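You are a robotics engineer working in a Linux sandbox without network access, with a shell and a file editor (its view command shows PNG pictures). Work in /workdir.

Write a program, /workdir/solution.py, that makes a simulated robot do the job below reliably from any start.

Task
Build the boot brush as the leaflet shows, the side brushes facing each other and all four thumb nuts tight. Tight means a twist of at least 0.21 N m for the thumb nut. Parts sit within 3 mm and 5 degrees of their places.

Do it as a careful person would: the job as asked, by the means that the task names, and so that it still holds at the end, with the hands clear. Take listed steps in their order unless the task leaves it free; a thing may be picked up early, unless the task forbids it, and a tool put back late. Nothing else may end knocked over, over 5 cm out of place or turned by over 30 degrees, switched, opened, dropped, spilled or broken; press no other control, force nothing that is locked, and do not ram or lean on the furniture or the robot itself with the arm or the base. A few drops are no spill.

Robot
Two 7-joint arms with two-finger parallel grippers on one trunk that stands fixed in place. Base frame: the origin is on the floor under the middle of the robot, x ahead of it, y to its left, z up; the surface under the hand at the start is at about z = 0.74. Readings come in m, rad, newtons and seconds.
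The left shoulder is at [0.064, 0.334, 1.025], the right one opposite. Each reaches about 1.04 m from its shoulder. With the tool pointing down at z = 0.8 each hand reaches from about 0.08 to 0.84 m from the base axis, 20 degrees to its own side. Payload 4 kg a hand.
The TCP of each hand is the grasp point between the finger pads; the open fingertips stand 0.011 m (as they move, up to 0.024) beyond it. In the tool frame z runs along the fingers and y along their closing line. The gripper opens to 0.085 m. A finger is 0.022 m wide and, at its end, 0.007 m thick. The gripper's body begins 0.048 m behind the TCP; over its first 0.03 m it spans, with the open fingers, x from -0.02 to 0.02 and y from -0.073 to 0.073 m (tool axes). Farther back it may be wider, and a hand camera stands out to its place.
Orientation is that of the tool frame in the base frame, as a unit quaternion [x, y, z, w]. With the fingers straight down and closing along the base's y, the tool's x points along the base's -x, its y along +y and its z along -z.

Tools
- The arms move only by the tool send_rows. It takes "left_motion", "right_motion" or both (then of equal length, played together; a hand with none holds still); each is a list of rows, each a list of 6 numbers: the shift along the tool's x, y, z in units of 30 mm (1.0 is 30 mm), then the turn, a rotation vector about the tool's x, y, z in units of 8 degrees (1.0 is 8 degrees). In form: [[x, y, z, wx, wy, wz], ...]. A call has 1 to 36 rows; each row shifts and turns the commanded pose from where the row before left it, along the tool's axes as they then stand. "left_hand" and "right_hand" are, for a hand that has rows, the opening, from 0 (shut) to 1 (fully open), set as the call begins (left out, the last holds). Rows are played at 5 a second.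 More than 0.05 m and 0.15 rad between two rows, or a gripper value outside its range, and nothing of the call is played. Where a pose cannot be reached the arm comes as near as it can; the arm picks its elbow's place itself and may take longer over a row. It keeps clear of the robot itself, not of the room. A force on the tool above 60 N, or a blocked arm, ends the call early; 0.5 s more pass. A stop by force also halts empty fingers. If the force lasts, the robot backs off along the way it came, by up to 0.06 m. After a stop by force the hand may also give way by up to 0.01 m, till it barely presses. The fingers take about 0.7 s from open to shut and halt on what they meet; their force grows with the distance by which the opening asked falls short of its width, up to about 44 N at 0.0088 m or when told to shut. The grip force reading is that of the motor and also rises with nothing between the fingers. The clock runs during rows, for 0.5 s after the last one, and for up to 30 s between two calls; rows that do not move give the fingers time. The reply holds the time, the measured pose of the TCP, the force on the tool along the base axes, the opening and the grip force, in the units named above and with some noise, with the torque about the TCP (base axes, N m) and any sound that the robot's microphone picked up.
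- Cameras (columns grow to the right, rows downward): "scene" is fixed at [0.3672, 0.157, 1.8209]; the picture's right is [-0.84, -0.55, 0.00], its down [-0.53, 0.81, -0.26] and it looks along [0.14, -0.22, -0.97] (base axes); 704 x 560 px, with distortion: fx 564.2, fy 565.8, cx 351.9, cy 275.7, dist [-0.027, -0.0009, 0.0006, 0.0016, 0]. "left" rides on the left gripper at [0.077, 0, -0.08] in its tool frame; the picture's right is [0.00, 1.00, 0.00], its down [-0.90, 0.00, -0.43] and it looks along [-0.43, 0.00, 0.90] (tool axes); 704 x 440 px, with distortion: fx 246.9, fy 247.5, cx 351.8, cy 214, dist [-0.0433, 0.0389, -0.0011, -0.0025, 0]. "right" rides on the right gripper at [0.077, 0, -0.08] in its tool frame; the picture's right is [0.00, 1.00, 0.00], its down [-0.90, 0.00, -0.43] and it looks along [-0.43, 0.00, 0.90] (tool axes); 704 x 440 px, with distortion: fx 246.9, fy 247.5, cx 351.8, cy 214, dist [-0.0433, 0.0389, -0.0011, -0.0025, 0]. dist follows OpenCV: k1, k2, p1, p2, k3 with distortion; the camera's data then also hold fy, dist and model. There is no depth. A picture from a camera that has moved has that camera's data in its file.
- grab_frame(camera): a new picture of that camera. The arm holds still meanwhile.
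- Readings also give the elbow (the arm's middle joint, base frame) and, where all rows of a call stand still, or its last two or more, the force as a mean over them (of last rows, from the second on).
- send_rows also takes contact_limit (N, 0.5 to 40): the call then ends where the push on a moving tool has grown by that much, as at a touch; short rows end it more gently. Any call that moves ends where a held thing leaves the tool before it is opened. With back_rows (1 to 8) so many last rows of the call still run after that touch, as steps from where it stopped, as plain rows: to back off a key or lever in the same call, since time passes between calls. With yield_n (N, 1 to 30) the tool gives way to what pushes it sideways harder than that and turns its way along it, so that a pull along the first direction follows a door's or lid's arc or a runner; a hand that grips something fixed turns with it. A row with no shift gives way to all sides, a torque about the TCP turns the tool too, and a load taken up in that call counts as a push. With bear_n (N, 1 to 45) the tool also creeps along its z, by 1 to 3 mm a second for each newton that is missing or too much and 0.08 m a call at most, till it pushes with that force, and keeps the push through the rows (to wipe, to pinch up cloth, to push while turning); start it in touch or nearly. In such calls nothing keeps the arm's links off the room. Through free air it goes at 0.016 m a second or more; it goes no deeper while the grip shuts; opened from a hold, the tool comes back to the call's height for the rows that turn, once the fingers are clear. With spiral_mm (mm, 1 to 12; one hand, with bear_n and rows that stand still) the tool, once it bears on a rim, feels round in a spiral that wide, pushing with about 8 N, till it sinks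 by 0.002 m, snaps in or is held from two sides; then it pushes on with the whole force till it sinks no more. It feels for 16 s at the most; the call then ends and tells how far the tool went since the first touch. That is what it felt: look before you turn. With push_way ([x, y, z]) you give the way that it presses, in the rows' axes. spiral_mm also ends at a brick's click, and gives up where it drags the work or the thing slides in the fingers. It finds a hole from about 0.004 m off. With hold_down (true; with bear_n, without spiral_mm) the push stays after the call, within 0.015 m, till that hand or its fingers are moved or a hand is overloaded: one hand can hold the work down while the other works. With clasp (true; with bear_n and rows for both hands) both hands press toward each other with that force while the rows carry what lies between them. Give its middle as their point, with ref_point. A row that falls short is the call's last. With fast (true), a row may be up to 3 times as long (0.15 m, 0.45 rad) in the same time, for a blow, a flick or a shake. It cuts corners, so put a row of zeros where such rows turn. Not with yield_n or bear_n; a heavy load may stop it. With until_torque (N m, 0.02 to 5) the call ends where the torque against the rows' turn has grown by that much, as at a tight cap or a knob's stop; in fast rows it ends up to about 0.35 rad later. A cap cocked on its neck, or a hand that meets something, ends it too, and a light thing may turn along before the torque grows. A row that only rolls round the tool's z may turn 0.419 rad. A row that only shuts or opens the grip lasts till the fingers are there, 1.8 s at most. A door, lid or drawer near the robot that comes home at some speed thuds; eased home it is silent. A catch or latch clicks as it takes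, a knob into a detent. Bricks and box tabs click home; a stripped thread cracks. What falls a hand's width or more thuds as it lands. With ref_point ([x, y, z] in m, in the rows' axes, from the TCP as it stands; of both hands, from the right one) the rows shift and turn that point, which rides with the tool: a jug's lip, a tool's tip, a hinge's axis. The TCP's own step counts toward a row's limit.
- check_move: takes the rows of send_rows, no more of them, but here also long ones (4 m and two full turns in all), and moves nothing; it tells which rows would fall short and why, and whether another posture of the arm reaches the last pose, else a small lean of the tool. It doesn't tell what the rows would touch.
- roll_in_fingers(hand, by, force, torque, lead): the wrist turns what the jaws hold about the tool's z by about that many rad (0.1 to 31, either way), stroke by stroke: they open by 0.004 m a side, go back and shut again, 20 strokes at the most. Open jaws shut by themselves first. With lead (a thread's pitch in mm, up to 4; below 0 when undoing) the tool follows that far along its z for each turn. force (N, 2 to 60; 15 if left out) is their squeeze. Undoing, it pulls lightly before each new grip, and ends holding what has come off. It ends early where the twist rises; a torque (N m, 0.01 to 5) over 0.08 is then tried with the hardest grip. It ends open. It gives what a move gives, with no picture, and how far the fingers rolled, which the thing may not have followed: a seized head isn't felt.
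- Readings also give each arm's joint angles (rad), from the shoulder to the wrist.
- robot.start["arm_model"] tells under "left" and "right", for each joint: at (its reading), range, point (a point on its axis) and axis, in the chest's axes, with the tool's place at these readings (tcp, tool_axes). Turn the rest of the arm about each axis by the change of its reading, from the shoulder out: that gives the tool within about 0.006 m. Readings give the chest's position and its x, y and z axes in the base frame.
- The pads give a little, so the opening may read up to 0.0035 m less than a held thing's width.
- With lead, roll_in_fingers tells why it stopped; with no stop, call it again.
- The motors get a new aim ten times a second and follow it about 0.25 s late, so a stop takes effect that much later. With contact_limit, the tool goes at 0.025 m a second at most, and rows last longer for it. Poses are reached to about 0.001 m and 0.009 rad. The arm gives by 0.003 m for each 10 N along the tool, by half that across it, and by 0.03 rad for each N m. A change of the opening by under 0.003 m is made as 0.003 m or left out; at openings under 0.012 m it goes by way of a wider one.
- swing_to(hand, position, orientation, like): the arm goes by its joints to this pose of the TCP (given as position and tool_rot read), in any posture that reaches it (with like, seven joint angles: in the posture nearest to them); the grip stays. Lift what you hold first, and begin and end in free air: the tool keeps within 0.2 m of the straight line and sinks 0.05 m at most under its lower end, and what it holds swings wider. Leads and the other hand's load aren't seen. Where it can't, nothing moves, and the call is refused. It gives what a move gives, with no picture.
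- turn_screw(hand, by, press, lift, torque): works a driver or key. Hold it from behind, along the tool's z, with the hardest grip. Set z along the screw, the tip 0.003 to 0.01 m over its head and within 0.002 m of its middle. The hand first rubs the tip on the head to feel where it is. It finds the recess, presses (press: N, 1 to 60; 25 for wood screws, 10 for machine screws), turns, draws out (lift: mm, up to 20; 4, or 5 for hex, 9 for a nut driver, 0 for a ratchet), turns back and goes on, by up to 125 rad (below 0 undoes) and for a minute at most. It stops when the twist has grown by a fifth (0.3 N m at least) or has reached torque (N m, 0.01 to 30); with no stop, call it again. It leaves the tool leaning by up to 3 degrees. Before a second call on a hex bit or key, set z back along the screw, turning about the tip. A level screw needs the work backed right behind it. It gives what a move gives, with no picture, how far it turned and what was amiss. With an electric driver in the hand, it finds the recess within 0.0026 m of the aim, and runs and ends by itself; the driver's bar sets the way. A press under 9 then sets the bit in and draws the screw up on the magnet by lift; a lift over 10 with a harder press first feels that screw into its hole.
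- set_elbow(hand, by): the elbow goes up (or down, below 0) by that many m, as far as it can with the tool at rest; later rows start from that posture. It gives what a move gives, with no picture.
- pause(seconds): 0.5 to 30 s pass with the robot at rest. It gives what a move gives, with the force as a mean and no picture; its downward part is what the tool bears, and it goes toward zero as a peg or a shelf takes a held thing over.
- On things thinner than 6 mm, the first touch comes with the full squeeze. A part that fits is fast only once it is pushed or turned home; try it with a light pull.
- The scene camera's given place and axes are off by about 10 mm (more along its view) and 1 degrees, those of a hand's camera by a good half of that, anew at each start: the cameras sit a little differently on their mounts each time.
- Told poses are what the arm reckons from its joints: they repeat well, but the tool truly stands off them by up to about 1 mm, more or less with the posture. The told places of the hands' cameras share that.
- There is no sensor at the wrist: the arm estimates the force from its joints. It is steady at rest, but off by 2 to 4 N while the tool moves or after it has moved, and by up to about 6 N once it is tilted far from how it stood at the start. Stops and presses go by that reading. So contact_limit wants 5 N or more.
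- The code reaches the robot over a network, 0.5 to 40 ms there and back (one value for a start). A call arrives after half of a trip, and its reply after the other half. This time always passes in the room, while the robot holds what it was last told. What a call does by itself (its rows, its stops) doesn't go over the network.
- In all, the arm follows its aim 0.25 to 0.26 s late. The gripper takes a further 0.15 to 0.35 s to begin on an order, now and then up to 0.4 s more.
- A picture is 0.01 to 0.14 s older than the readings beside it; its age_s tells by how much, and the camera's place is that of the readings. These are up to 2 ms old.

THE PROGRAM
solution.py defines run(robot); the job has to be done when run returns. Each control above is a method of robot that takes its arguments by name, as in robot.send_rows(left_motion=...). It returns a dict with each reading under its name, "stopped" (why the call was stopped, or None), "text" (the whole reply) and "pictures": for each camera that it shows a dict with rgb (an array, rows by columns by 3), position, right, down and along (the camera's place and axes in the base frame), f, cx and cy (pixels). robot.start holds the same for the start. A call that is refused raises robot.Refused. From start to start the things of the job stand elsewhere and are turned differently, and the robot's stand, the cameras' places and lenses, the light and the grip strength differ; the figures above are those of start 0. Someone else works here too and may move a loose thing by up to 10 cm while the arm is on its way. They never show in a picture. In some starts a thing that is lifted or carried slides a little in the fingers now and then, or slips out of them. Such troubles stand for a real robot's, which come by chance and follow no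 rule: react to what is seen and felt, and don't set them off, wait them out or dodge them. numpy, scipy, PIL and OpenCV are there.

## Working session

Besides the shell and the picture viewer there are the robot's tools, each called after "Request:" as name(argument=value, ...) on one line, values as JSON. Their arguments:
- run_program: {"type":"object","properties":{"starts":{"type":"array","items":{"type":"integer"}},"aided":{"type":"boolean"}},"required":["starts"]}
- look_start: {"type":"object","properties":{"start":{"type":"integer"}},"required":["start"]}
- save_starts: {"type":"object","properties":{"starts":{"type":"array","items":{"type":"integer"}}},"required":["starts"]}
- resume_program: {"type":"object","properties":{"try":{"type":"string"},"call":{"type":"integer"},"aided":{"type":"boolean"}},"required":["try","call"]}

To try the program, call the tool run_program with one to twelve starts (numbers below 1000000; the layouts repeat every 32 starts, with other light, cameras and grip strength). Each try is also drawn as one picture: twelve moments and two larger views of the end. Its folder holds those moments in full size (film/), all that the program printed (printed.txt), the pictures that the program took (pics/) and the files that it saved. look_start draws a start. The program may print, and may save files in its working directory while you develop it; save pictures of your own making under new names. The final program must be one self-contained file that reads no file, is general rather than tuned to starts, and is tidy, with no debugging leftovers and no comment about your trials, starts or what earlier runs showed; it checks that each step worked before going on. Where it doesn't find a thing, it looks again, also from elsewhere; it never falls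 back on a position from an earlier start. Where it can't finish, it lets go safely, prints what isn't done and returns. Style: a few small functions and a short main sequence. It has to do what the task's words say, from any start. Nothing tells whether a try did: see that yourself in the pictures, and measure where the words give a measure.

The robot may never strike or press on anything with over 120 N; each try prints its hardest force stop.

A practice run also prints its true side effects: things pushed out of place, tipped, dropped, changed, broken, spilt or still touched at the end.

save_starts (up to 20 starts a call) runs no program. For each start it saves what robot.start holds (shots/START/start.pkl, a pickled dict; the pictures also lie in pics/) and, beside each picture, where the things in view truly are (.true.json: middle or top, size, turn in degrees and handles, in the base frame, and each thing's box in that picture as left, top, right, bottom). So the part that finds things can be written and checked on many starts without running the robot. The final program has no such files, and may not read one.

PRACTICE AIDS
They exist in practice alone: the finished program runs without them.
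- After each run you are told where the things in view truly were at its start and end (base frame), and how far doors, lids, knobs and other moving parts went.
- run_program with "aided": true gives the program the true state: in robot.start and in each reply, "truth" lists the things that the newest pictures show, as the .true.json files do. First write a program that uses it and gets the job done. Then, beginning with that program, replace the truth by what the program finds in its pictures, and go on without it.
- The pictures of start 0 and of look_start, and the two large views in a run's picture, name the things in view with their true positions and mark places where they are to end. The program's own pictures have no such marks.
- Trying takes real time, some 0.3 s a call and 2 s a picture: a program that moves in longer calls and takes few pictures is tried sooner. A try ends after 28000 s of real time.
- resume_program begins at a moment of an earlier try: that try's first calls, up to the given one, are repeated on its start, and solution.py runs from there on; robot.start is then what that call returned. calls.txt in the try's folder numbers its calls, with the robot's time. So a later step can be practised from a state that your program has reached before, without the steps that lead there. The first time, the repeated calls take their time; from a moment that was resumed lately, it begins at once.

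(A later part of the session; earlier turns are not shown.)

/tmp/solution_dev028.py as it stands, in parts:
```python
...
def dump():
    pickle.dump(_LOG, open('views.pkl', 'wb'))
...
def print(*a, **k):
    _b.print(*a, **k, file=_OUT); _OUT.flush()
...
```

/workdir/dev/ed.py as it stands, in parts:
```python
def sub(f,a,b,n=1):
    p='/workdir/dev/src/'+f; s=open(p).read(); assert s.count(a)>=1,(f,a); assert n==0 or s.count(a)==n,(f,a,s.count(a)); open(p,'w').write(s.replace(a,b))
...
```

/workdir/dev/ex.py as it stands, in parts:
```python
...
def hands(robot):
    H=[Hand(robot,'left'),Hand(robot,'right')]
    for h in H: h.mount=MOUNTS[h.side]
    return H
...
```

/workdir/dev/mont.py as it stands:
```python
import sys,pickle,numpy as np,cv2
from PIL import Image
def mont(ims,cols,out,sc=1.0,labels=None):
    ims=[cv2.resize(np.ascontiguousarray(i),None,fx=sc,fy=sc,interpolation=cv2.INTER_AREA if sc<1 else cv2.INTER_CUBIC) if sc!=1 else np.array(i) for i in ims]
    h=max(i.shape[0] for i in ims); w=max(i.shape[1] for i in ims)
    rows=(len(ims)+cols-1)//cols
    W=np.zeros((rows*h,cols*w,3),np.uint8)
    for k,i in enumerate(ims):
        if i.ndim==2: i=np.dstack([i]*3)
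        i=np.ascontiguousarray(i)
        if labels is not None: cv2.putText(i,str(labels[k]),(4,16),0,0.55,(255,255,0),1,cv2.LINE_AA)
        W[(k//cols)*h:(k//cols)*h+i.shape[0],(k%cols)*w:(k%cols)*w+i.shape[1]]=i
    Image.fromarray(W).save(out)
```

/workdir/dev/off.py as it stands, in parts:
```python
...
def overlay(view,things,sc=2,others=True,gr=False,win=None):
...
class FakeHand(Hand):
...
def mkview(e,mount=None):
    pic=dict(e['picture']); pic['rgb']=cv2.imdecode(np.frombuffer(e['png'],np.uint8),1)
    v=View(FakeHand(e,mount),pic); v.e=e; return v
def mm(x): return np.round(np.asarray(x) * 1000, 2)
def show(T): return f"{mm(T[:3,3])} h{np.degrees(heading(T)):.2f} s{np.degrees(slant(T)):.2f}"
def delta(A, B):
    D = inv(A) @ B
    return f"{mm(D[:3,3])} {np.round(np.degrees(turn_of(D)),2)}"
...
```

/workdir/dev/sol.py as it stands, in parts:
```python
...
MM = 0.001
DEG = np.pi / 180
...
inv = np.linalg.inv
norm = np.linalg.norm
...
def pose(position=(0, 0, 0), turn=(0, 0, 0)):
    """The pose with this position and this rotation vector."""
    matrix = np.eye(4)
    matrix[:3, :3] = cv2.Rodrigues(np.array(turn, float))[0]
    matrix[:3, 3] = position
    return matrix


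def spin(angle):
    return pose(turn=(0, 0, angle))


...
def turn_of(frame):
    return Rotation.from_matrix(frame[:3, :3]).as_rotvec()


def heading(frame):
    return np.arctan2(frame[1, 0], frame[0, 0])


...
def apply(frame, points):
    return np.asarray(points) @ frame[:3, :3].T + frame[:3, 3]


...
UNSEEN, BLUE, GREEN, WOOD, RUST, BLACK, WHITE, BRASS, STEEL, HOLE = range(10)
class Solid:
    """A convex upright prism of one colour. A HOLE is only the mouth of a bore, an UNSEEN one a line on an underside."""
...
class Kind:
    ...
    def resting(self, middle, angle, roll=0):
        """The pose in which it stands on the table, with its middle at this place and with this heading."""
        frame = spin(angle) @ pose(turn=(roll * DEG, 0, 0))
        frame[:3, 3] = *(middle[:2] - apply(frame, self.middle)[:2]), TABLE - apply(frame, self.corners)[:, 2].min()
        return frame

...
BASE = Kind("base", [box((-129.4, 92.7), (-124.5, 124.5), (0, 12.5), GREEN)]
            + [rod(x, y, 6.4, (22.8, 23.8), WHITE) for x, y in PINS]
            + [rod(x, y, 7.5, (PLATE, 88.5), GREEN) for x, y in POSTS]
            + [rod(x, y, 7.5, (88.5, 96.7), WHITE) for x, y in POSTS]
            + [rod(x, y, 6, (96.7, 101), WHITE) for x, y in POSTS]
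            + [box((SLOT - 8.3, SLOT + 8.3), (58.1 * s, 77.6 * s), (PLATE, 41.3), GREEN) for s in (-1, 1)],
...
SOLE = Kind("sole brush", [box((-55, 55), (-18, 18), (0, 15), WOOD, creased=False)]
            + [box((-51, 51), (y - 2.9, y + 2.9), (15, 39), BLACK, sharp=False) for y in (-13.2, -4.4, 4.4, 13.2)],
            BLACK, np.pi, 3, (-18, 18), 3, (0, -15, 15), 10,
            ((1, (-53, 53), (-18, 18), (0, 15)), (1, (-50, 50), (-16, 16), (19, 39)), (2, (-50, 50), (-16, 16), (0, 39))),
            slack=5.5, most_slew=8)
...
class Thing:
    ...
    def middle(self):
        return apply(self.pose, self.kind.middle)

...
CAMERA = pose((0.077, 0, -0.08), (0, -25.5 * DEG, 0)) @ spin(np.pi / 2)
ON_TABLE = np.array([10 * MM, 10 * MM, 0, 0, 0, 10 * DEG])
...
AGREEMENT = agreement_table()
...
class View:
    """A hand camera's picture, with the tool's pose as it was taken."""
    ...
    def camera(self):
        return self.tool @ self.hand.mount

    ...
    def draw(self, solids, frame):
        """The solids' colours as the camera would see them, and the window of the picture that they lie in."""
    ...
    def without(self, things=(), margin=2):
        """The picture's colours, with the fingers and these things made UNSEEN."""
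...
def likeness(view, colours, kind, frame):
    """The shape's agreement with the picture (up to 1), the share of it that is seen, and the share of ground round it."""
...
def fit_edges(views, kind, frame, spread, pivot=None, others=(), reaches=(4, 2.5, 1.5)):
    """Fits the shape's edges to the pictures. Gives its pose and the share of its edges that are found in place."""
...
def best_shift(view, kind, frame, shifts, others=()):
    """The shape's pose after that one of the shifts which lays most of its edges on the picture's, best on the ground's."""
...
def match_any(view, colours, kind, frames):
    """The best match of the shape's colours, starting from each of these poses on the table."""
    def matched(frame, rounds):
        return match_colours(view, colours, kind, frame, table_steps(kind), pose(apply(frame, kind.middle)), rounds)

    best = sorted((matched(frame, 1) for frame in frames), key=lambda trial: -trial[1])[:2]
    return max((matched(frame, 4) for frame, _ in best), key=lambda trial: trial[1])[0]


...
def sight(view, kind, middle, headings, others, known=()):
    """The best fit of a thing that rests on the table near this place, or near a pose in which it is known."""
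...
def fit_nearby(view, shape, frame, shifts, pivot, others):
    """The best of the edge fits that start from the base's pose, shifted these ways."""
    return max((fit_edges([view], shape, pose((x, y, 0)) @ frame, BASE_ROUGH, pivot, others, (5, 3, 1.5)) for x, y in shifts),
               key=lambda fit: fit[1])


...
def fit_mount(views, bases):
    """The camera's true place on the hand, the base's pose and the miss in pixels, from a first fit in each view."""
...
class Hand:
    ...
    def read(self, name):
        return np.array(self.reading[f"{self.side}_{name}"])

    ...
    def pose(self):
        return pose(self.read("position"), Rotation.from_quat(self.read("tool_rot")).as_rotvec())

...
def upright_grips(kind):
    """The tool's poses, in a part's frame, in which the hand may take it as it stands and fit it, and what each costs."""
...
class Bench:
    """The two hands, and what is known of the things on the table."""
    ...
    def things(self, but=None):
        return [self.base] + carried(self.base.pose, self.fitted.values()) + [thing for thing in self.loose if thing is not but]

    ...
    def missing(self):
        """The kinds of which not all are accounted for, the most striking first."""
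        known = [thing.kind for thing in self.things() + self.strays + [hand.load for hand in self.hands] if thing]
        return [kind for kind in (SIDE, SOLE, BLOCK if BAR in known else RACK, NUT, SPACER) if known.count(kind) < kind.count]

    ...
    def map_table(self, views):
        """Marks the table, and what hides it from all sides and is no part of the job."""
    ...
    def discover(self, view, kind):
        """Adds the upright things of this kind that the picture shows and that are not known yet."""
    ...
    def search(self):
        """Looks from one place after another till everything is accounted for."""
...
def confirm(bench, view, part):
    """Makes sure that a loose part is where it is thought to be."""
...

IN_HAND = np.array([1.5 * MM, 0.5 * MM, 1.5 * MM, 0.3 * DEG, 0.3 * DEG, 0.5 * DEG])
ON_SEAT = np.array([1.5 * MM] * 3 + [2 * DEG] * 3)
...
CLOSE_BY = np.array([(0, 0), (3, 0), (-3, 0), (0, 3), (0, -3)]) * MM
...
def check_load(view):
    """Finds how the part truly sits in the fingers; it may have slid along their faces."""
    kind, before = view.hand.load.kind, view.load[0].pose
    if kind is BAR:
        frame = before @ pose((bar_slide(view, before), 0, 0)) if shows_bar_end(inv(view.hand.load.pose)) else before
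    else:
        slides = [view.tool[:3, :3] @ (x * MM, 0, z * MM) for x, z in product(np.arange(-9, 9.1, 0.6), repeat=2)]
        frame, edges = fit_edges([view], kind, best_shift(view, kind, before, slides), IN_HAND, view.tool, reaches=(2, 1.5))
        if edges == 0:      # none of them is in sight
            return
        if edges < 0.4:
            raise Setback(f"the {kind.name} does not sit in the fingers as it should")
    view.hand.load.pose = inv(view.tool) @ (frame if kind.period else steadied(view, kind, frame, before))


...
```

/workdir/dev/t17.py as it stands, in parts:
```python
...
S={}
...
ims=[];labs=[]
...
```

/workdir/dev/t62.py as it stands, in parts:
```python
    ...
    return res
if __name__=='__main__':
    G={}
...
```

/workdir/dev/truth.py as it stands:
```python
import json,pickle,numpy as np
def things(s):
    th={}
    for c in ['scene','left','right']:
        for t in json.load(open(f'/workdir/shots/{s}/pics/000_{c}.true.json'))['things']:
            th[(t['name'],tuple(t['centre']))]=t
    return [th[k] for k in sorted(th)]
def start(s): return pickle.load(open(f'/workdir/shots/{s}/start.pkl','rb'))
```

```bash
cd /workdir/dev; cat > replay.py <<'E'
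from off import *
import json,glob,os
def picview(d,n,mount=None,width=0.085):
    f=glob.glob(f'{d}/pics/{n:03d}_*.json')[0]; side=os.path.basename(f)[4:-5]
    pic=json.load(open(f)); pic['rgb']=cv2.imread(f[:-4]+'png')[...,::-1].copy()
    C=np.eye(4); C[:3,:3]=Rotation.from_matrix(np.c_[pic['right'],pic['down'],pic['along']]).as_matrix(); C[:3,3]=pic['position']
    T=C@inv(CAMERA)
    e=dict(side=side,reading={side+'_position':T[:3,3],side+'_tool_rot':Rotation.from_matrix(T[:3,:3]).as_quat(),side+'_width':width},mount=CAMERA if mount is None else mount)
    return View(FakeHand(e),pic)
def pics(d): return [(int(os.path.basename(f)[:3]),os.path.basename(f)[4:-5]) for f in sorted(glob.glob(d+'/pics/*.json')) if not os.path.basename(f).startswith('000')]
def calib(d,ns):
    V=[picview(d,n) for n in ns]; F=[(v,f) for v,f in zip(V,map(find_base,V)) if f is not None]
    return fit_mount(*zip(*F))
E
cat > t84.py <<'E'
from replay import *
d='/workdir/runs/041_start400'
M,B,miss=calib(d,(34,36,39,41,44,46)); print(delta(CAMERA,M),show(B),miss)
for n in (52,56,59,66,68,75,83,93,103): print(n,show(picview(d,n).tool))
part=Thing(SOLE,pose((.4913,.3549,.74))@spin(33.02*DEG))
for n,w in ((52,.085),(56,.052),(59,.052)):
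    v=picview(d,n,M,w); s=sight(v,SOLE,part.middle,[heading(part.pose)],[],[part.pose]); print(n,show(s.pose),s.edges,s.colour,s.sure); part.pose=s.pose
    f,e=fit_edges([v],SOLE,part.pose,ON_TABLE/5,pose(part.middle)); print('   ',show(f),e); part.pose=f
g,c=upright_grips(SOLE); ims=[]
load=Thing(SOLE,inv(g[c.argmin()]))
for n in (66,68,75,83,93,103):
    v=picview(d,n,M,.036); v.hand.load=load; b=load.pose.copy()
    check_load(v); print(n,'load',mm(load.pose[:3,3]),np.round(turn_of(load.pose@inv(b))/DEG,2))
    base,e=fit_nearby(v,BASE,B,CLOSE_BY,pose(B[:3,3]),v.load); print('   base',show(base),e,'part over seat',mm((inv(base)@v.load[0].pose)[:3,3]))
    ims.append(overlay(v,v.load,3,win=((350,240),(230,480))))
cv2.imwrite('/tmp/a.png',np.hstack(ims[:4])[...,::-1])
E
OMP_NUM_THREADS=1 python3 t84.py
```

```text
[-0.21  2.02 -0.47] [-0.28  0.71  0.39] [557.75  39.04 740.  ] h91.38 s0.00 0.2858082958849003
52 [491.17 354.11 816.69] h33.80 s179.82
56 [531.04 324.12 816.85] h30.32 s179.64
59 [546.23 316.6  816.71] h31.17 s179.79
66 [558.59  39.83 884.37] h1.73 s179.60
68 [553.07  39.09 809.75] h1.43 s179.70
75 [558.02  39.44 810.69] h1.50 s179.72
83 [561.64  38.93 812.08] h1.53 s179.85
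93 [554.57  38.49 806.55] h1.55 s179.57
103 [545.23  38.37 800.68] h1.54 s179.73
52 [546.4  332.82 740.  ] h30.45 s0.00 0.92 0.6720041385186537 True
    [546.39 332.82 740.  ] h30.45 s0.00 0.9
56 [562.49 326.31 740.  ] h31.31 s0.00 0.8205128205128205 0.7117001254705144 True
    [562.5  326.27 740.  ] h31.30 s0.00 0.8461538461538461
59 [561.68 326.54 740.  ] h30.30 s0.00 0.9642857142857143 0.715475683502257 True
    [561.67 326.55 740.  ] h30.29 s0.00 0.9642857142857143
66 load [-2.37 -0.09 17.91] [0.   0.   0.02]
   base [557.75  39.18 740.02] h91.40 s0.10 0.8582375478927203 part over seat [  0.75   1.65 126.44]
68 load [-2.37 -0.1  18.08] [ 0.   -0.01  0.  ]
   base [557.67  38.67 740.28] h91.42 s0.11 0.7309236947791165 part over seat [ 0.77  7.04 51.38]
75 load [-3.62 -0.08 20.06] [-0.01 -0.04  0.06]
   base [557.82  38.82 740.05] h91.42 s0.06 0.8032128514056225 part over seat [ 0.76  3.53 50.59]
83 load [ 2.93 -0.09 15.  ] [0.01 0.02 0.05]
   base [557.9   38.53 740.05] h91.44 s0.03 0.7760617760617761 part over seat [ 0.45 -6.63 57.03]
93 load [11.78  0.01  9.41] [-0.01  0.    0.03]
   base [557.76  38.65 740.  ] h91.41 s0.08 0.7456896551724138 part over seat [-0.05 -8.45 57.06]
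103 load [19.39  0.13 11.78] [-0.    0.1  -0.05]
   base [557.89  38.66 740.22] h91.39 s0.07 0.75 part over seat [ 0.   -6.63 48.62]
```

```bash
cd /workdir/dev; cat > t84.py <<'E'
from replay import *
d='/workdir/runs/041_start400'
M,B,miss=calib(d,(34,36,39,41,44,46)); pickle.dump((M,B),open('/tmp/m400.pkl','wb'))
print([p for p in pics(d)])
ims=[]
for n,w,P in ((49,.085,(.4913,.3549,33)),(52,.052,(.531,.324,30.3)),(56,.052,(.5462,.3166,31.2)),(59,.052,(.5462,.3166,31.2))):
    v=picview(d,n,M,w); t=Thing(SOLE,pose((P[0],P[1],.74))@spin(P[2]*DEG)); print(n,show(v.tool))
    ims.append(overlay(v,[t],2,win=((350,200),(340,330))))
cv2.imwrite('/tmp/a.png',np.vstack([np.hstack(ims[:2]),np.hstack(ims[2:])])[...,::-1])
E
OMP_NUM_THREADS=1 python3 t84.py; sed -n 34,52p ../runs/041_start400/calls.txt | tr '\n' ';'
```

```text
[(6, 'left'), (8, 'left'), (12, 'right'), (14, 'right'), (17, 'right'), (19, 'right'), (22, 'right'), (24, 'right'), (27, 'right'), (29, 'right'), (34, 'left'), (36, 'left'), (39, 'left'), (41, 'left'), (44, 'left'), (46, 'left'), (49, 'left'), (52, 'left'), (56, 'left'), (59, 'left'), (66, 'left'), (68, 'left'), (75, 'left'), (83, 'left'), (93, 'left'), (103, 'left')]
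49 [490.54 354.78 882.57] h33.28 s179.61
52 [491.17 354.11 816.69] h33.80 s179.82
56 [531.04 324.12 816.85] h30.32 s179.64
59 [546.23 316.6  816.71] h31.17 s179.79
34 78.7 s grab_frame;35 80.7 s send_rows;36 80.7 s grab_frame;37 96.4 s send_rows;38 96.4 s grab_frame;39 98.9 s send_rows;40 100.0 s send_rows;41 100.0 s grab_frame;42 101.8 s send_rows;43 103.7 s send_rows;44 103.7 s grab_frame;45 105.4 s send_rows;46 107.1 s send_rows;47 107.2 s grab_frame;48 108.4 s send_rows;49 111.1 s send_rows;50 113.2 s send_rows;51 118.3 s send_rows;52 118.3 s grab_frame;
```

View /tmp/a.png

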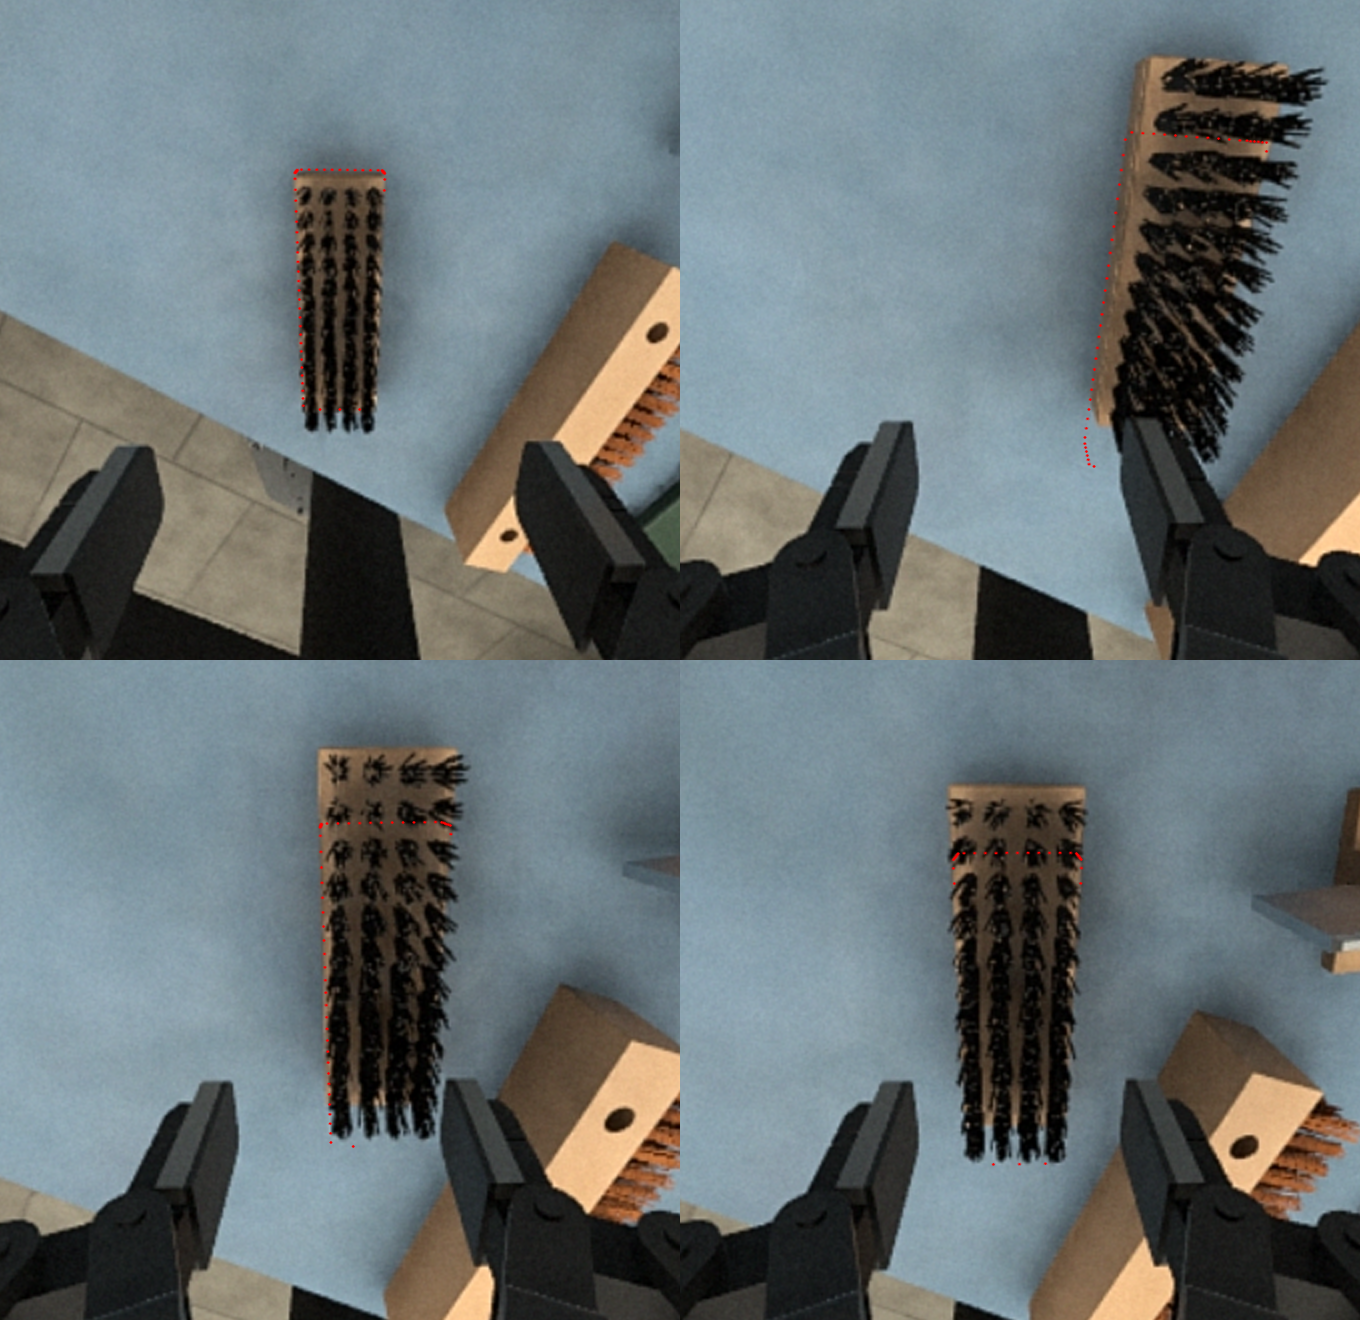

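```bash
cd /workdir/dev; cat >> replay.py <<'E'
def surveyed(d):
    P=pics(d); b=Bench(Rob(start(int(d.split('start')[1])%32))); M={}
    for h,ns in ((b.hands[1],P[4:10]),(b.hands[0],P[10:16])):
        M[h.side],B,miss=calib(d,[n for n,_ in ns]); h.mount=M[h.side]
    b.base=Thing(BASE,B); views=[picview(d,n,M[s]) for n,s in P[:16]]
    for kind,view in product(b.missing(),views): b.discover(view,kind)
    b.map_table(views); return b,M
E
cat > t85.py <<'E'
from replay import *
d='/workdir/runs/041_start400'
b,M=surveyed(d)
for t in b.loose: print(t.kind.name,show(t.pose))
part=min(b.loose,key=lambda t:norm(t.middle[:2]-(.491,.355)))
_s=sight
def sg(view,kind,middle,headings,others,known=()):
    colours=view.without(others)
    if kind is SOLE:
        matches=[match_any(view,colours,kind,[kind.resting(middle,a,0) for a in headings])]
        for f in [*known,*matches]:
            g,e=fit_edges([view],kind,f,ON_TABLE,others=others); print('     cand',show(f),'->',show(g),round(e,2),np.round(likeness(view,colours,kind,g),2))
    return _s(view,kind,middle,headings,others,known)
sol.sight=sg
for n,w in ((49,.085),(52,.052),(56,.052),(59,.052)):
    v=picview(d,n,M['left'],w); print(n); confirm(b,v,part); print(n,show(part.pose))
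E
OMP_NUM_THREADS=1 python3 t85.py
```

```text
side brush [500.12 236.58 741.41] h-168.68 s6.00
side brush [ 580.13 -168.65  740.  ] h169.35 s0.00
sole brush [490.46 354.7  740.  ] h33.16 s0.00
sole brush [775.74 113.44 740.  ] h104.05 s0.00
sole brush [696.38 351.12 740.  ] h125.01 s0.00
mud bar [661.5  222.29 740.  ] h127.85 s0.00
thumb nut [812.9 -83.  740. ] h0.00 s0.00
thumb nut [ 612.04 -360.12  740.  ] h0.00 s0.00
thumb nut [ 685.81 -336.36  740.  ] h0.00 s0.00
thumb nut [ 796.43 -346.95  740.  ] h0.00 s0.00
spacer [727.97 -32.68 740.  ] h0.00 s0.00
spacer [ 517.63 -352.75  740.  ] h0.00 s0.00
spacer [ 646.22 -277.99  740.  ] h0.00 s0.00
spacer [ 720.33 -204.88  740.  ] h0.00 s0.00
49
     cand [490.46 354.7  740.  ] h33.16 s0.00 -> [490.67 354.57 740.  ] h32.78 s0.00 0.83 [0.75 1.02 1.  ]
     cand [489.71 353.95 740.  ] h32.16 s0.00 -> [490.96 354.11 740.  ] h33.46 s0.00 0.67 [0.74 1.02 1.  ]
49 [491.11 353.84 740.  ] h33.92 s0.00
52
     cand [491.11 353.84 740.  ] h33.92 s0.00 -> [489.79 355.36 740.  ] h32.33 s0.00 0.37 [-0.5   1.    0.99]
     cand [531.61 323.09 740.  ] h30.92 s0.00 -> [531.51 322.98 740.  ] h31.66 s0.00 0.53 [0.67 0.85 0.84]
     cand [546.79 332.37 740.  ] h31.00 s0.00 -> [546.38 332.81 740.  ] h30.46 s0.00 0.9 [0.68 0.95 1.  ]Traceback (most recent call last):
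  File "/workdir/dev/t85.py", line 16, in <module>
    v=picview(d,n,M['left'],w); print(n); confirm(b,v,part); print(n,show(part.pose))
                                          ~~~~~~~^^^^^^^^^^
  File "/workdir/dev/sol.py", line 1611, in confirm
    raise Setback(f"the {part.kind.name} is not where it should be")
sol.Setback: the sole brush is not where it should be
```

```bash
cd /workdir/dev; cat >> t85.py <<'E'
E
python3 - <<'E'
s=open('/workdir/dev/t85.py').read()
s=s[:s.index("for n,w in")]+'''
part.pose=pose((.531,.3235,.74))@spin(31*DEG)
for n,w in ((56,.052),(59,.052)):
    v=picview(d,n,M['left'],w); print(n); confirm(b,v,part); print(n,show(part.pose))
    oth=b.things(but=part); col=v.without(oth)
    for x in range(-6,28,3):
        f=pose((.5462,.3166,.74))@spin(31.2*DEG)@pose((x*MM,0,0)); dr,win=v.draw(SOLE.solids,f)
        print('  ',x,round(AGREEMENT[dr,col[win]].sum()*norm(apply(f,SOLE.middle)-v.camera[:3,3])**1.5,1),np.round(likeness(v,col,SOLE,f),2))
cv2.imwrite('/tmp/a.png',cv2.resize(PAL[col],None,fx=2,fy=2,interpolation=0)[...,::-1])
'''
open('/workdir/dev/t85.py','w').write(s)
E
OMP_NUM_THREADS=1 python3 t85.py | tail -n +15
```

```text
56
     cand [531.  323.5 740. ] h31.00 s0.00 -> [530.84 323.11 740.  ] h30.19 s0.00 0.43 [0.13 1.   0.64]
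     cand [546.75 317.5  740.  ] h30.00 s0.00 -> [546.72 316.47 740.  ] h31.34 s0.00 0.67 [0.61 0.99 0.81]
56 [546.74 316.38 740.  ] h31.38 s0.00
   -6 350.3 [0.53 0.99 0.83]
   -3 379.1 [0.57 0.99 0.83]
   0 414.2 [0.61 0.99 0.84]
   3 411.4 [0.61 0.99 0.84]
   6 422.2 [0.62 0.99 0.84]
   9 461.7 [0.67 0.99 0.85]
   12 469.3 [0.67 0.99 0.85]
   15 472.8 [0.67 0.99 0.85]
   18 508.9 [0.71 1.   0.94]
   21 494.0 [0.68 1.   0.99]
   24 463.8 [0.63 1.   0.97]
   27 443.8 [0.59 1.   0.95]
59
     cand [546.74 316.38 740.  ] h31.38 s0.00 -> [547.67 315.77 740.  ] h33.05 s0.00 0.8 [0.51 1.   0.83]
     cand [545.24 317.13 740.  ] h30.38 s0.00 -> [544.51 318.87 740.  ] h28.29 s0.00 0.77 [0.53 1.   0.85]
59 [547.68 315.85 740.  ] h32.96 s0.00
   -6 312.0 [0.48 1.   0.85]
   -3 338.2 [0.52 1.   0.86]
   0 356.8 [0.55 1.   0.86]
   3 357.7 [0.54 1.01 0.86]
   6 387.3 [0.59 1.   0.86]
   9 415.1 [0.63 1.   0.87]
   12 417.2 [0.62 1.   0.86]
   15 440.1 [0.65 1.   0.87]
   18 472.6 [0.7  1.01 0.97]
   21 455.6 [0.67 1.   1.  ]
   24 413.9 [0.6  1.01 0.98]
   27 396.4 [0.56 1.   0.96]
```

```bash
cd /workdir/dev; cp -r src src_v6; cp sol.py sol_v6.py; python3 - <<'E'
from ed import *
sub('30_vision.py','''    best = sorted((matched(frame, 1) for frame in frames), key=lambda trial: -trial[1])[:2]
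    return max((matched(frame, 4) for frame, _ in best), key=lambda trial: trial[1])[0]
''','''    def best_of(starts):
        rough = sorted((matched(frame, 1) for frame in starts), key=lambda trial: -trial[1])[:2]
        return max((matched(frame, 4) for frame, _ in rough), key=lambda trial: trial[1])[0]

    best = best_of(frames)
    if kind is SOLE:    # a match may catch some rows of bristles off
        best = best_of([best @ pose((x * MM, 0, 0)) for x in range(-32, 33, 8)])
    return best
''')
sub('70_job.py','''        slides = [view.tool[:3, :3] @ (x * MM, 0, z * MM) for x, z in product(np.arange(-9, 9.1, 0.6), repeat=2)]
''','''        along = np.arange(-27, 27.1, 0.6) if kind is SOLE else SLIDES
        slides = [view.tool[:3, :3] @ (x * MM, 0, z * MM) for x, z in product(along, SLIDES)]
''')
sub('70_job.py','''IN_HAND = ''','''SLIDES = np.arange(-9, 9.1, 0.6)
IN_HAND = ''')
E
bash build.sh dev/dbg.py dev/trace.py; OMP_NUM_THREADS=1 python3 t85.py | tail -n +15 | grep -v "^   [-0-9]"
cat > t86.py <<'E'
from replay import *
d='/workdir/runs/041_start400'; M,B=pickle.load(open('/tmp/m400.pkl','rb'))
g,c=upright_grips(SOLE); load=Thing(SOLE,inv(g[c.argmin()])); print(mm(load.pose[:3,3]))
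for n in (66,68,75,83,93,103):
    v=picview(d,n,M,.036); v.hand.load=load; b=load.pose.copy(); t0=time.time()
    try: check_load(v)
    except Setback as e: print(e)
    print(n,'load',mm(load.pose[:3,3]),np.round(turn_of(load.pose@inv(b))/DEG,2),round(time.time()-t0,1))
E
OMP_NUM_THREADS=1 python3 t86.py
```

```text
56
     cand [531.  323.5 740. ] h31.00 s0.00 -> [530.84 323.11 740.  ] h30.19 s0.00 0.43 [0.13 1.   0.64]
     cand [562.11 327.   740.  ] h30.00 s0.00 -> [562.48 326.31 740.  ] h31.31 s0.00 0.85 [0.71 1.   0.98]
56 [562.51 326.26 740.  ] h31.30 s0.00
59
     cand [562.51 326.26 740.  ] h31.30 s0.00 -> [561.67 326.55 740.  ] h30.29 s0.00 0.96 [0.72 1.   0.99]
     cand [562.51 327.01 740.  ] h30.30 s0.00 -> [561.67 326.54 740.  ] h30.30 s0.00 0.96 [0.72 1.   0.99]
59 [561.67 326.55 740.  ] h30.29 s0.00
[ 0.    0.   26.78]
66 load [19.25 -0.01 36.32] [0.01 0.07 0.14] 0.8
68 load [19.16  0.01 44.4 ] [0.   0.01 0.04] 0.8
75 load [19.29 -0.05 52.04] [ 0.01 -0.03  0.01] 0.7
83 load [18.81 -0.01 53.95] [-0.03  0.02 -0.31] 0.8
93 load [19.26  0.04 45.82] [-0.   -0.01  0.1 ] 0.7
103 load [19.27 -0.1  39.37] [ 0.03 -0.04 -0.06] 0.8
```

```bash
cd /workdir/dev; cat > t87.py <<'E'
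from replay import *
d='/workdir/runs/041_start400'; M,B=pickle.load(open('/tmp/m400.pkl','rb'))
g,c=upright_grips(SOLE); ims=[]
for n,z in ((66,26.8),(66,36.3),(68,26.8),(103,20)):
    v=picview(d,n,M,.036); L=inv(g[c.argmin()]); L[0,3]=.0192; L[2,3]=z*MM; v.hand.load=Thing(SOLE,L)
    ims.append(overlay(v,v.load,3,win=((350,235),(220,450))))
    print(n,[ (dz,round(fit_edges([v],SOLE,pose(v.tool[:3,2]*dz*MM)@v.load[0].pose,IN_HAND,v.tool,reaches=(2,1.5))[1],2)) for dz in range(-9,10,3)])
cv2.imwrite('/tmp/a.png',np.hstack(ims)[...,::-1])
E
OMP_NUM_THREADS=1 python3 t87.py
```

```text
66 [(-9, np.float64(0.5)), (-6, np.float64(0.59)), (-3, np.float64(0.54)), (0, np.float64(0.71)), (3, np.float64(0.79)), (6, np.float64(0.82)), (9, np.float64(0.93))]
66 [(-9, np.float64(0.71)), (-6, np.float64(0.79)), (-3, np.float64(0.82)), (0, np.float64(0.89)), (3, np.float64(0.89)), (6, np.float64(0.89)), (9, np.float64(0.93))]
68 [(-9, np.float64(0.41)), (-6, np.float64(0.59)), (-3, np.float64(0.68)), (0, np.float64(0.79)), (3, np.float64(0.71)), (6, np.float64(0.71)), (9, np.float64(0.68))]
103 [(-9, np.float64(0.92)), (-6, np.float64(0.92)), (-3, np.float64(0.92)), (0, np.float64(0.86)), (3, np.float64(0.86)), (6, np.float64(0.93)), (9, np.float64(0.89))]
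```

View /tmp/a.png

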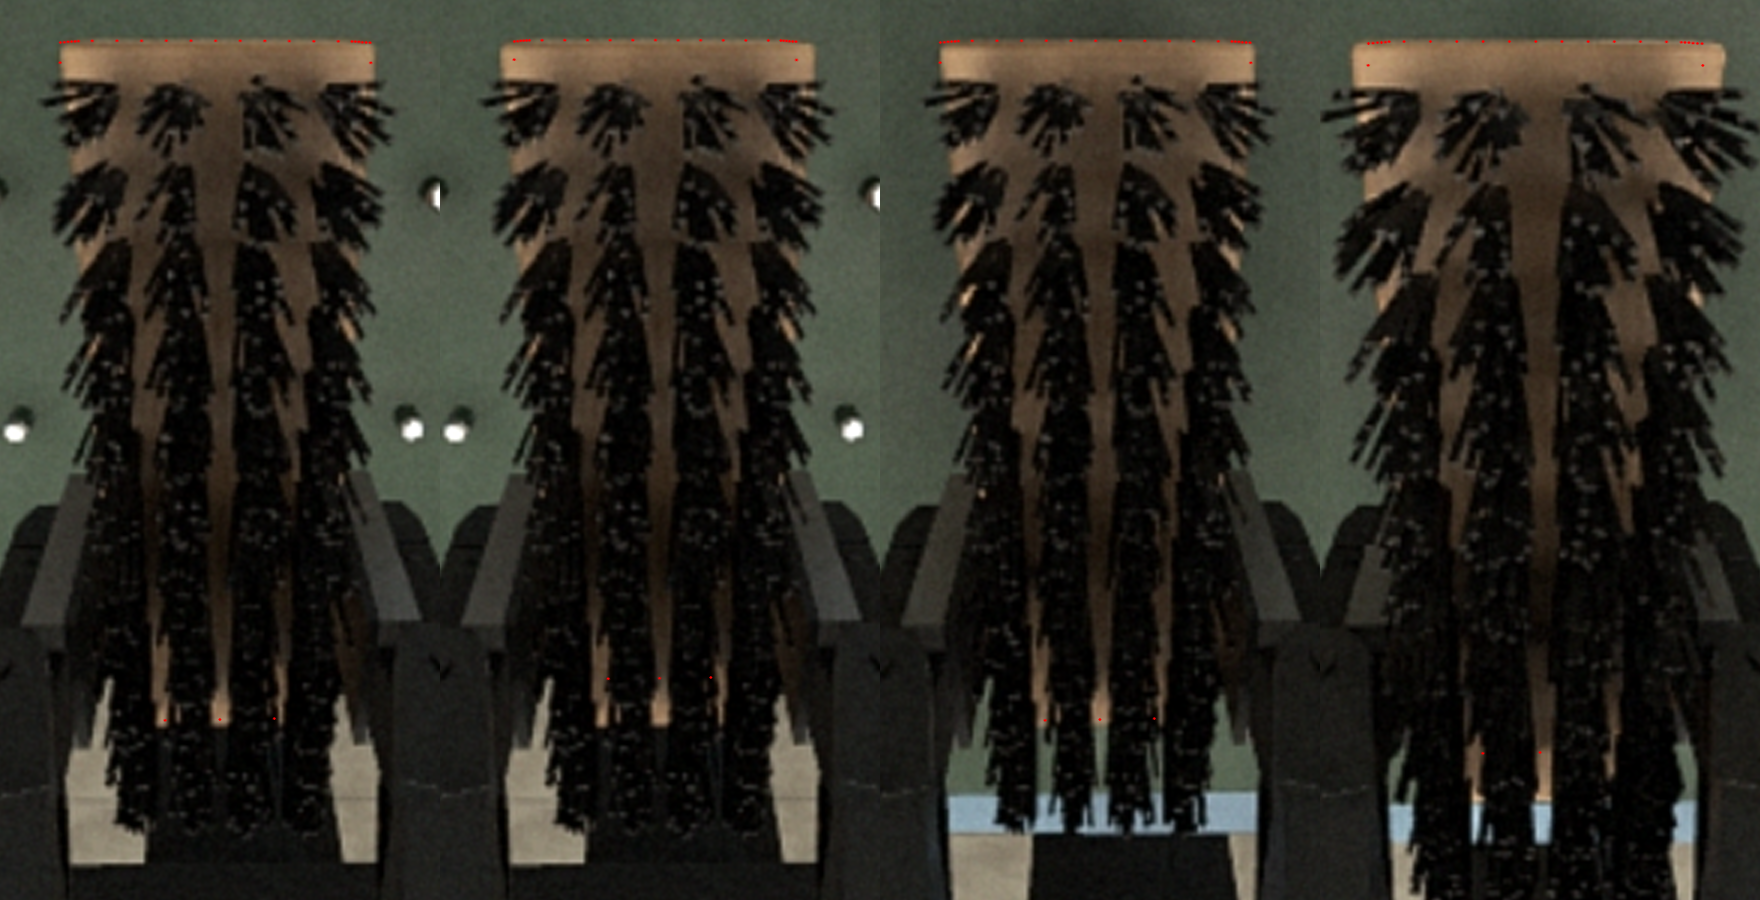

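```bash
cd /workdir; python3 - <<'E'
import glob,re,collections,numpy as np
R=collections.defaultdict(list); S=collections.defaultdict(list)
for f in sorted(glob.glob('runs/02[0-9]_*/log.txt')+glob.glob('runs/03[01]_*/log.txt')):
    kind=None; tot=None
    for l in open(f):
        m=re.match(r'== \d+ ([a-z ]+)',l)
        if m: kind=m.group(1).strip()
        m=re.search(r'press_home.*\] (True|False) above (\S+)',l)
        if m: R[kind,m.group(1)].append(float(m.group(2)))
        m=re.search(r'check_load.*\] ([a-z ]+) slid\(tool axes\) \[(.*?)\].*true-est \[(.*?)\]',l)
        if m:
            s=np.array(m.group(2).split(),float); e=np.array(m.group(3).split(),float)
            if norm:=np.linalg.norm(s)>3.5 or np.linalg.norm(e)>3.5: S[m.group(1)].append((f[5:17],s.round(1).tolist(),e.round(1).tolist()))
for k,v in sorted(R.items()): print(k,len(v),np.percentile(v,(0,1,5,50,95,99,100)).round(1))
for x in S['sole brush']: print(x)
E
```

```text
('mud bar', 'False') 2 [35.1 35.1 35.2 35.6 36.1 36.1 36.1]
('mud bar', 'True') 28 [-0.8 -0.8 -0.6  0.1  2.   4.   4.6]
('side brush', 'False') 3 [60.  60.  60.  60.1 60.6 60.7 60.7]
('side brush', 'True') 60 [-1.4 -1.3 -1.2 -0.4  0.3  0.7  0.8]
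('sole brush', 'False') 9 [17.3 17.3 17.3 18.  18.6 18.6 18.6]
('sole brush', 'True') 102 [-3.9 -3.  -2.  -0.2  1.4  5.3 13.6]
('spacer', 'True') 120 [-1.4 -1.2 -0.6  0.2  1.   1.2  1.2]
('thumb nut', 'False') 13 [12.4 12.4 12.5 12.9 13.2 13.3 13.3]
('thumb nut', 'True') 119 [-1.6 -1.4 -1.   0.3  1.1  1.2  1.3]
('021_start201', [0.5, 0.1, -1.2], [-0.0, -2.1, -2.8])
('021_start203', [0.2, -0.1, 0.0], [-0.1, -3.0, -3.3])
('021_start203', [0.2, -0.1, -0.7], [0.1, -1.8, -3.5])
('021_start203', [0.0, 0.2, -0.6], [-0.0, -2.2, -4.7])
('021_start203', [-0.1, -0.1, 0.5], [0.2, -2.0, -3.4])
('021_start204', [0.3, 0.1, -0.7], [0.7, -0.7, -7.0])
('021_start204', [0.8, 0.1, -0.2], [0.6, -0.1, -6.9])
('021_start204', [1.0, 0.1, 0.7], [0.5, 0.1, -6.8])
('021_start206', [-0.4, 0.3, 1.8], [1.8, -0.0, 3.2])
('021_start206', [0.3, 0.0, -1.7], [-0.4, -2.8, -3.2])
('022_start212', [2.9, -0.1, -2.5], [-0.4, 0.6, -2.7])
('022_start212', [-1.7, -0.0, 6.8], [-0.7, -0.8, 4.0])
('022_start215', [-7.8, -0.0, -2.1], [0.2, -8.2, -2.8])
('022_start215', [-0.1, 0.0, 4.0], [1.1, -7.9, 1.8])
('022_start215', [-0.1, 0.0, -0.5], [1.1, -8.2, 1.9])
('022_start215', [0.0, -0.0, -0.5], [0.8, -7.8, 2.2])
('022_start215', [0.1, 0.0, -0.2], [0.5, -7.6, 2.2])
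('022_start215', [8.0, 0.1, -3.7], [-0.1, 0.1, -1.2])
('022_start218', [2.9, 0.1, -2.5], [0.2, 0.0, -3.2])
('022_start219', [-0.8, 0.3, 4.0], [-0.8, 1.2, 2.3])
('022_start219', [2.9, 0.1, 3.4], [0.1, -0.4, -1.6])
('022_start222', [2.3, -0.0, 6.6], [0.3, -0.3, 0.2])
('022_start223', [0.6, -0.1, 4.0], [-0.5, -0.2, 5.0])
('022_start223', [-0.0, -0.1, 0.0], [0.4, 0.5, 5.0])
('023_start230', [2.6, -0.2, -3.8], [-0.7, -0.5, -3.4])
('023_start230', [0.0, -0.0, -0.2], [-0.3, -1.1, -3.8])
('023_start231', [4.1, 0.1, 0.3], [-0.3, -0.2, 0.1])
('023_start232', [0.6, 0.3, 3.3], [0.5, -0.5, 3.7])
('023_start232', [1.2, 0.0, 7.8], [0.3, -1.0, 7.4])
('023_start232', [0.5, 0.1, -7.4], [0.5, -0.2, -0.3])
('023_start245', [1.8, -0.1, -3.6], [0.1, -1.3, -3.2])
('023_start249', [1.8, 0.3, 3.8], [-0.2, 0.0, 1.4])
('024_start257', [1.0, 0.1, 4.1], [0.2, -0.0, 1.5])
('024_start258', [2.4, 0.0, -4.8], [-1.8, -0.4, -3.2])
('024_start258', [-0.1, 0.1, 5.6], [0.1, -0.5, -0.2])
('024_start259', [1.1, 0.1, 7.7], [0.8, -0.7, 4.4])
('024_start259', [-0.0, 0.0, -0.5], [0.5, -0.4, 4.6])
('024_start261', [-0.0, -0.0, 5.7], [-0.4, -0.9, 5.8])
('024_start261', [0.5, 0.4, -3.9], [-0.3, -0.8, 1.5])
('024_start261', [-0.1, 0.0, 6.1], [0.1, -1.2, 5.9])
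('024_start261', [0.6, 0.3, -3.7], [0.0, -0.7, 2.2])
('024_start269', [0.4, 0.1, 5.2], [-0.1, -0.9, -0.8])
('024_start280', [0.7, 0.0, 6.2], [-0.5, 0.2, 0.7])
('028_start300', [0.7, 0.1, 6.0], [-0.1, -0.2, 1.6])
('028_start302', [-0.1, 0.1, 1.7], [-0.6, 0.3, 4.5])
('028_start305', [3.5, 0.2, -0.6], [0.4, 0.4, -0.6])
('028_start312', [0.7, 0.2, 4.3], [-0.0, 1.2, 4.0])
('028_start312', [0.5, 0.1, -4.2], [0.1, 0.4, 0.3])
('030_start339', [0.1, 0.1, 5.7], [0.4, 0.2, 1.1])
('030_start343', [0.1, 0.1, 5.1], [0.3, 0.0, 1.1])
('030_start347', [1.3, -0.1, -5.0], [-0.1, -0.6, -4.9])
('030_start347', [0.0, 0.0, -0.0], [0.3, -1.2, -4.9])
('031_start330', [0.0, 0.2, 5.4], [1.0, -0.2, 1.7])
('031_start330', [-1.8, 0.2, 9.8], [1.6, 0.4, -9.1])
('031_start330', [1.2, 0.0, 8.6], [-0.1, 0.6, -0.4])
('031_start354', [4.2, -0.2, -7.8], [-1.8, -0.4, -7.4])
('031_start354', [0.1, -0.1, -0.5], [-1.8, -0.9, -8.1])
('031_start355', [1.2, 0.3, 3.4], [0.4, 0.4, 3.2])
```

```bash
cd /workdir/dev; cat > t88.py <<'E'
from replay import *
D=[]
for d in sorted(glob.glob('/workdir/runs/02[0-9]_*')+glob.glob('/workdir/runs/03[01]_*')):
    try: L=pickle.load(open(d+'/views.pkl','rb'))
    except Exception: continue
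    for k,e in enumerate(L):
        if 'aim' in e['where'] and e.get('truth'):
            v=None
            c=[t for t in e['truth'] if t['name']=='sole brush']
            w=e['reading'][e['side']+'_width']
            if not c or abs(w-.036)>.002: continue
            v=mkview(e); t=min(c,key=lambda t:norm(np.array(t['centre'])-v.tool[:3,3]))
            tc=apply(inv(v.tool),np.array(t['centre']))
            if norm(tc)>.05: continue
            e={k_:e[k_] for k_ in e if k_ in('side','reading','picture','png','mount','load')}
            D.append((d[-12:],k,e,tc,t.get('tilt')))
pickle.dump(D,open('/tmp/soles.pkl','wb')); print(len(D), sum('load' in x[2] for x in D))
T=np.array([x[3] for x in D])*1000
print(np.percentile(T,(0,1,5,50,95,99,100),axis=0).round(1)); print(collections.Counter(x[4] for x in D) if (collections:=__import__('collections')) else 0)
E
OMP_NUM_THREADS=1 python3 t88.py
```

```text
435 214
[[-15.4  -1.6   5.5]
 [-14.9  -1.2   5.9]
 [ -0.7  -0.7   6.3]
 [  1.1  -0.    7.2]
 [ 14.9   0.7  11.3]
 [ 16.5   1.1  13.7]
 [ 16.9   1.3  30.8]]
Counter({0: 331, 1: 85, 2: 10, 3: 5, 4: 2, 6: 1, 5: 1})
```

```bash
cd /workdir/dev; cat > t89.py <<'E'
from replay import *
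from multiprocessing import Pool
D=[x for x in pickle.load(open('/tmp/soles.pkl','rb')) if 'load' in x[2] and (x[4] or 0)<3]
M400,_=pickle.load(open('/tmp/m400.pkl','rb')); g,c=upright_grips(SOLE); G0=inv(g[c.argmin()])
def case(i):
    if i>=len(D):
        v=picview('/workdir/runs/041_start400',(66,68)[i-len(D)],M400,.036); L=G0.copy(); L[0,3]+=.0192; return '400',v,L
    d,k,e,tc,_=D[i]; v=mkview(e); L=e['load'][1].copy(); L[[0,2],3]+=(tc-apply(L,SOLE.middle))[[0,2]]
    return d,v,L
def variant(name):
    K=replace(SOLE)
    if name!='cur':
        E=K.edges; E=E[abs(E[:,5])<.5]; E=E[~((abs(E[:,4])>.5)&(abs(E[:,1])>.0155))]
        if 'dense' in name:
            S=Solid([(0,0),(1,0),(1,1)],0,0,WOOD,False); S.edges=[]; up=np.array([0,0,1.])
            for sx,sy in product((-1,1),repeat=2):
                for x in (51.5,52.2,52.9,53.6): S.edges.append(np.r_[sx*x*MM,sy*18*MM,15*MM,-sy,0,0,0,sy,0,up,WOOD,0])
            E=np.r_[E,S.edges]
        K.edges=E
    return K
def est_edges(v,K,before,xr):
    slides=[v.tool[:3,:3]@(x*MM,0,z*MM) for x,z in product(np.arange(-xr,xr+.1,.6),SLIDES)]
    return fit_edges([v],K,best_shift(v,K,before,slides),IN_HAND,v.tool,reaches=(2,1.5))
def est_colour(v,K,before,xr):
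    col=v.without(); 
    def score(f):
        dr,win=v.draw(K.solids,f); return (AGREEMENT[dr,col[win]]).sum()
    f=max((v.tool@pose((x*MM,0,z*MM))@inv(v.tool)@before for x,z in product(np.arange(-xr,xr+.1,1.5),np.arange(-9,9.1,1.5))),key=score)
    return f,1
VAR={'cur9':('cur',est_edges,9),'round27':('round',est_edges,27),'dense27':('dense',est_edges,27),'col':('cur',est_colour,27)}
def one(i):
    d,v,L=case(i); rng=np.random.default_rng(i); out=[]
    P=pose((rng.uniform(-7,7)*MM,0,rng.uniform(-7,7)*MM))@L
    for n in names:
        k,f,xr=VAR[n]; fr,e=f(v,KS[k],v.tool@P,xr)
        out.append((*((apply(inv(v.tool)@fr,SOLE.middle)-apply(L,SOLE.middle))[[0,2]]*1000),e))
    return apply(L,SOLE.middle)[0]*1000,out
if __name__=='__main__':
    names=sys.argv[1:]; KS={k:variant(k) for k in ('cur','round','dense')}
    R=Pool(2).map(one,range(len(D)+2)); X=np.array([r[0] for r in R]); E=np.array([r[1] for r in R])
    for j,n in enumerate(names):
        print(n,'x',np.percentile(E[:,j,0],(0,2,10,50,90,98,100)).round(1),'z',np.percentile(E[:,j,1],(0,2,10,50,90,98,100)).round(1),'edges',np.percentile(E[:,j,2],(0,2,50)).round(2))
        print('    offset>9:',E[X>9,j,:2].round(1).tolist())
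E
time OMP_NUM_THREADS=1 python3 t89.py cur9 round27 dense27 col
```

```text
cur9 x [-1.5 -1.1 -0.8 -0.2  0.3  0.8  1.4] z [-6.1 -3.2 -1.1  0.5  1.9  2.6  5.7] edges [0.66 0.72 0.9 ]
    offset>9: [[-0.4, 1.8], [0.5, -0.0], [0.3, -3.6], [0.0, -0.7], [0.4, -3.6], [-0.4, -1.1], [-0.6, 1.5], [0.0, 0.2], [0.3, 0.9], [0.4, 0.5], [0.4, 3.2], [-0.6, 4.9], [-0.0, -0.4], [0.1, -1.3]]
round27 x [-2.3 -0.7 -0.4  0.2  0.8  1.9 28. ] z [-11.   -8.1  -3.1  -1.4  -0.4   0.5   8.7] edges [0.   0.74 0.94]
    offset>9: [[0.2, -9.1], [0.7, -1.0], [0.4, -3.6], [0.1, -0.8], [21.8, -11.0], [25.0, 3.9], [-0.1, -3.1], [0.3, -1.8], [0.4, 0.8], [0.7, -3.6], [1.1, -7.5], [0.0, -4.6], [28.0, -10.1], [0.2, -1.3]]
dense27 x [-2.3 -0.7 -0.4  0.2  0.7  1.1  1.9] z [-8.4 -3.8 -2.1 -1.2 -0.2  0.4  8.7] edges [0.62 0.7  0.96]
    offset>9: [[-0.3, 1.0], [0.7, -1.3], [0.4, 0.2], [0.1, -0.8], [0.5, -3.6], [-0.4, -3.8], [-0.1, -2.8], [0.3, -1.7], [0.5, -0.8], [0.6, -2.2], [0.6, 0.0], [-0.1, -1.6], [0.2, -1.2], [0.2, -1.1]]
col x [-2.6 -2.4 -1.7 -0.5  1.   2.5  3.9] z [-15.2 -13.2  -5.5   2.8   7.    8.7  10. ] edges [1. 1. 1.]
    offset>9: [[-0.4, 2.9], [-0.3, 10.0], [0.2, -4.1], [0.1, 3.9], [0.2, -5.0], [-0.2, 1.5], [-1.5, 4.4], [-0.9, 6.6], [-0.1, -1.3], [0.9, 0.4], [0.7, -7.5], [-1.4, 2.5], [-0.5, 6.1], [0.6, 5.9]]
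real	3m20.707s
user	6m35.593s
sys	0m0.167s
```

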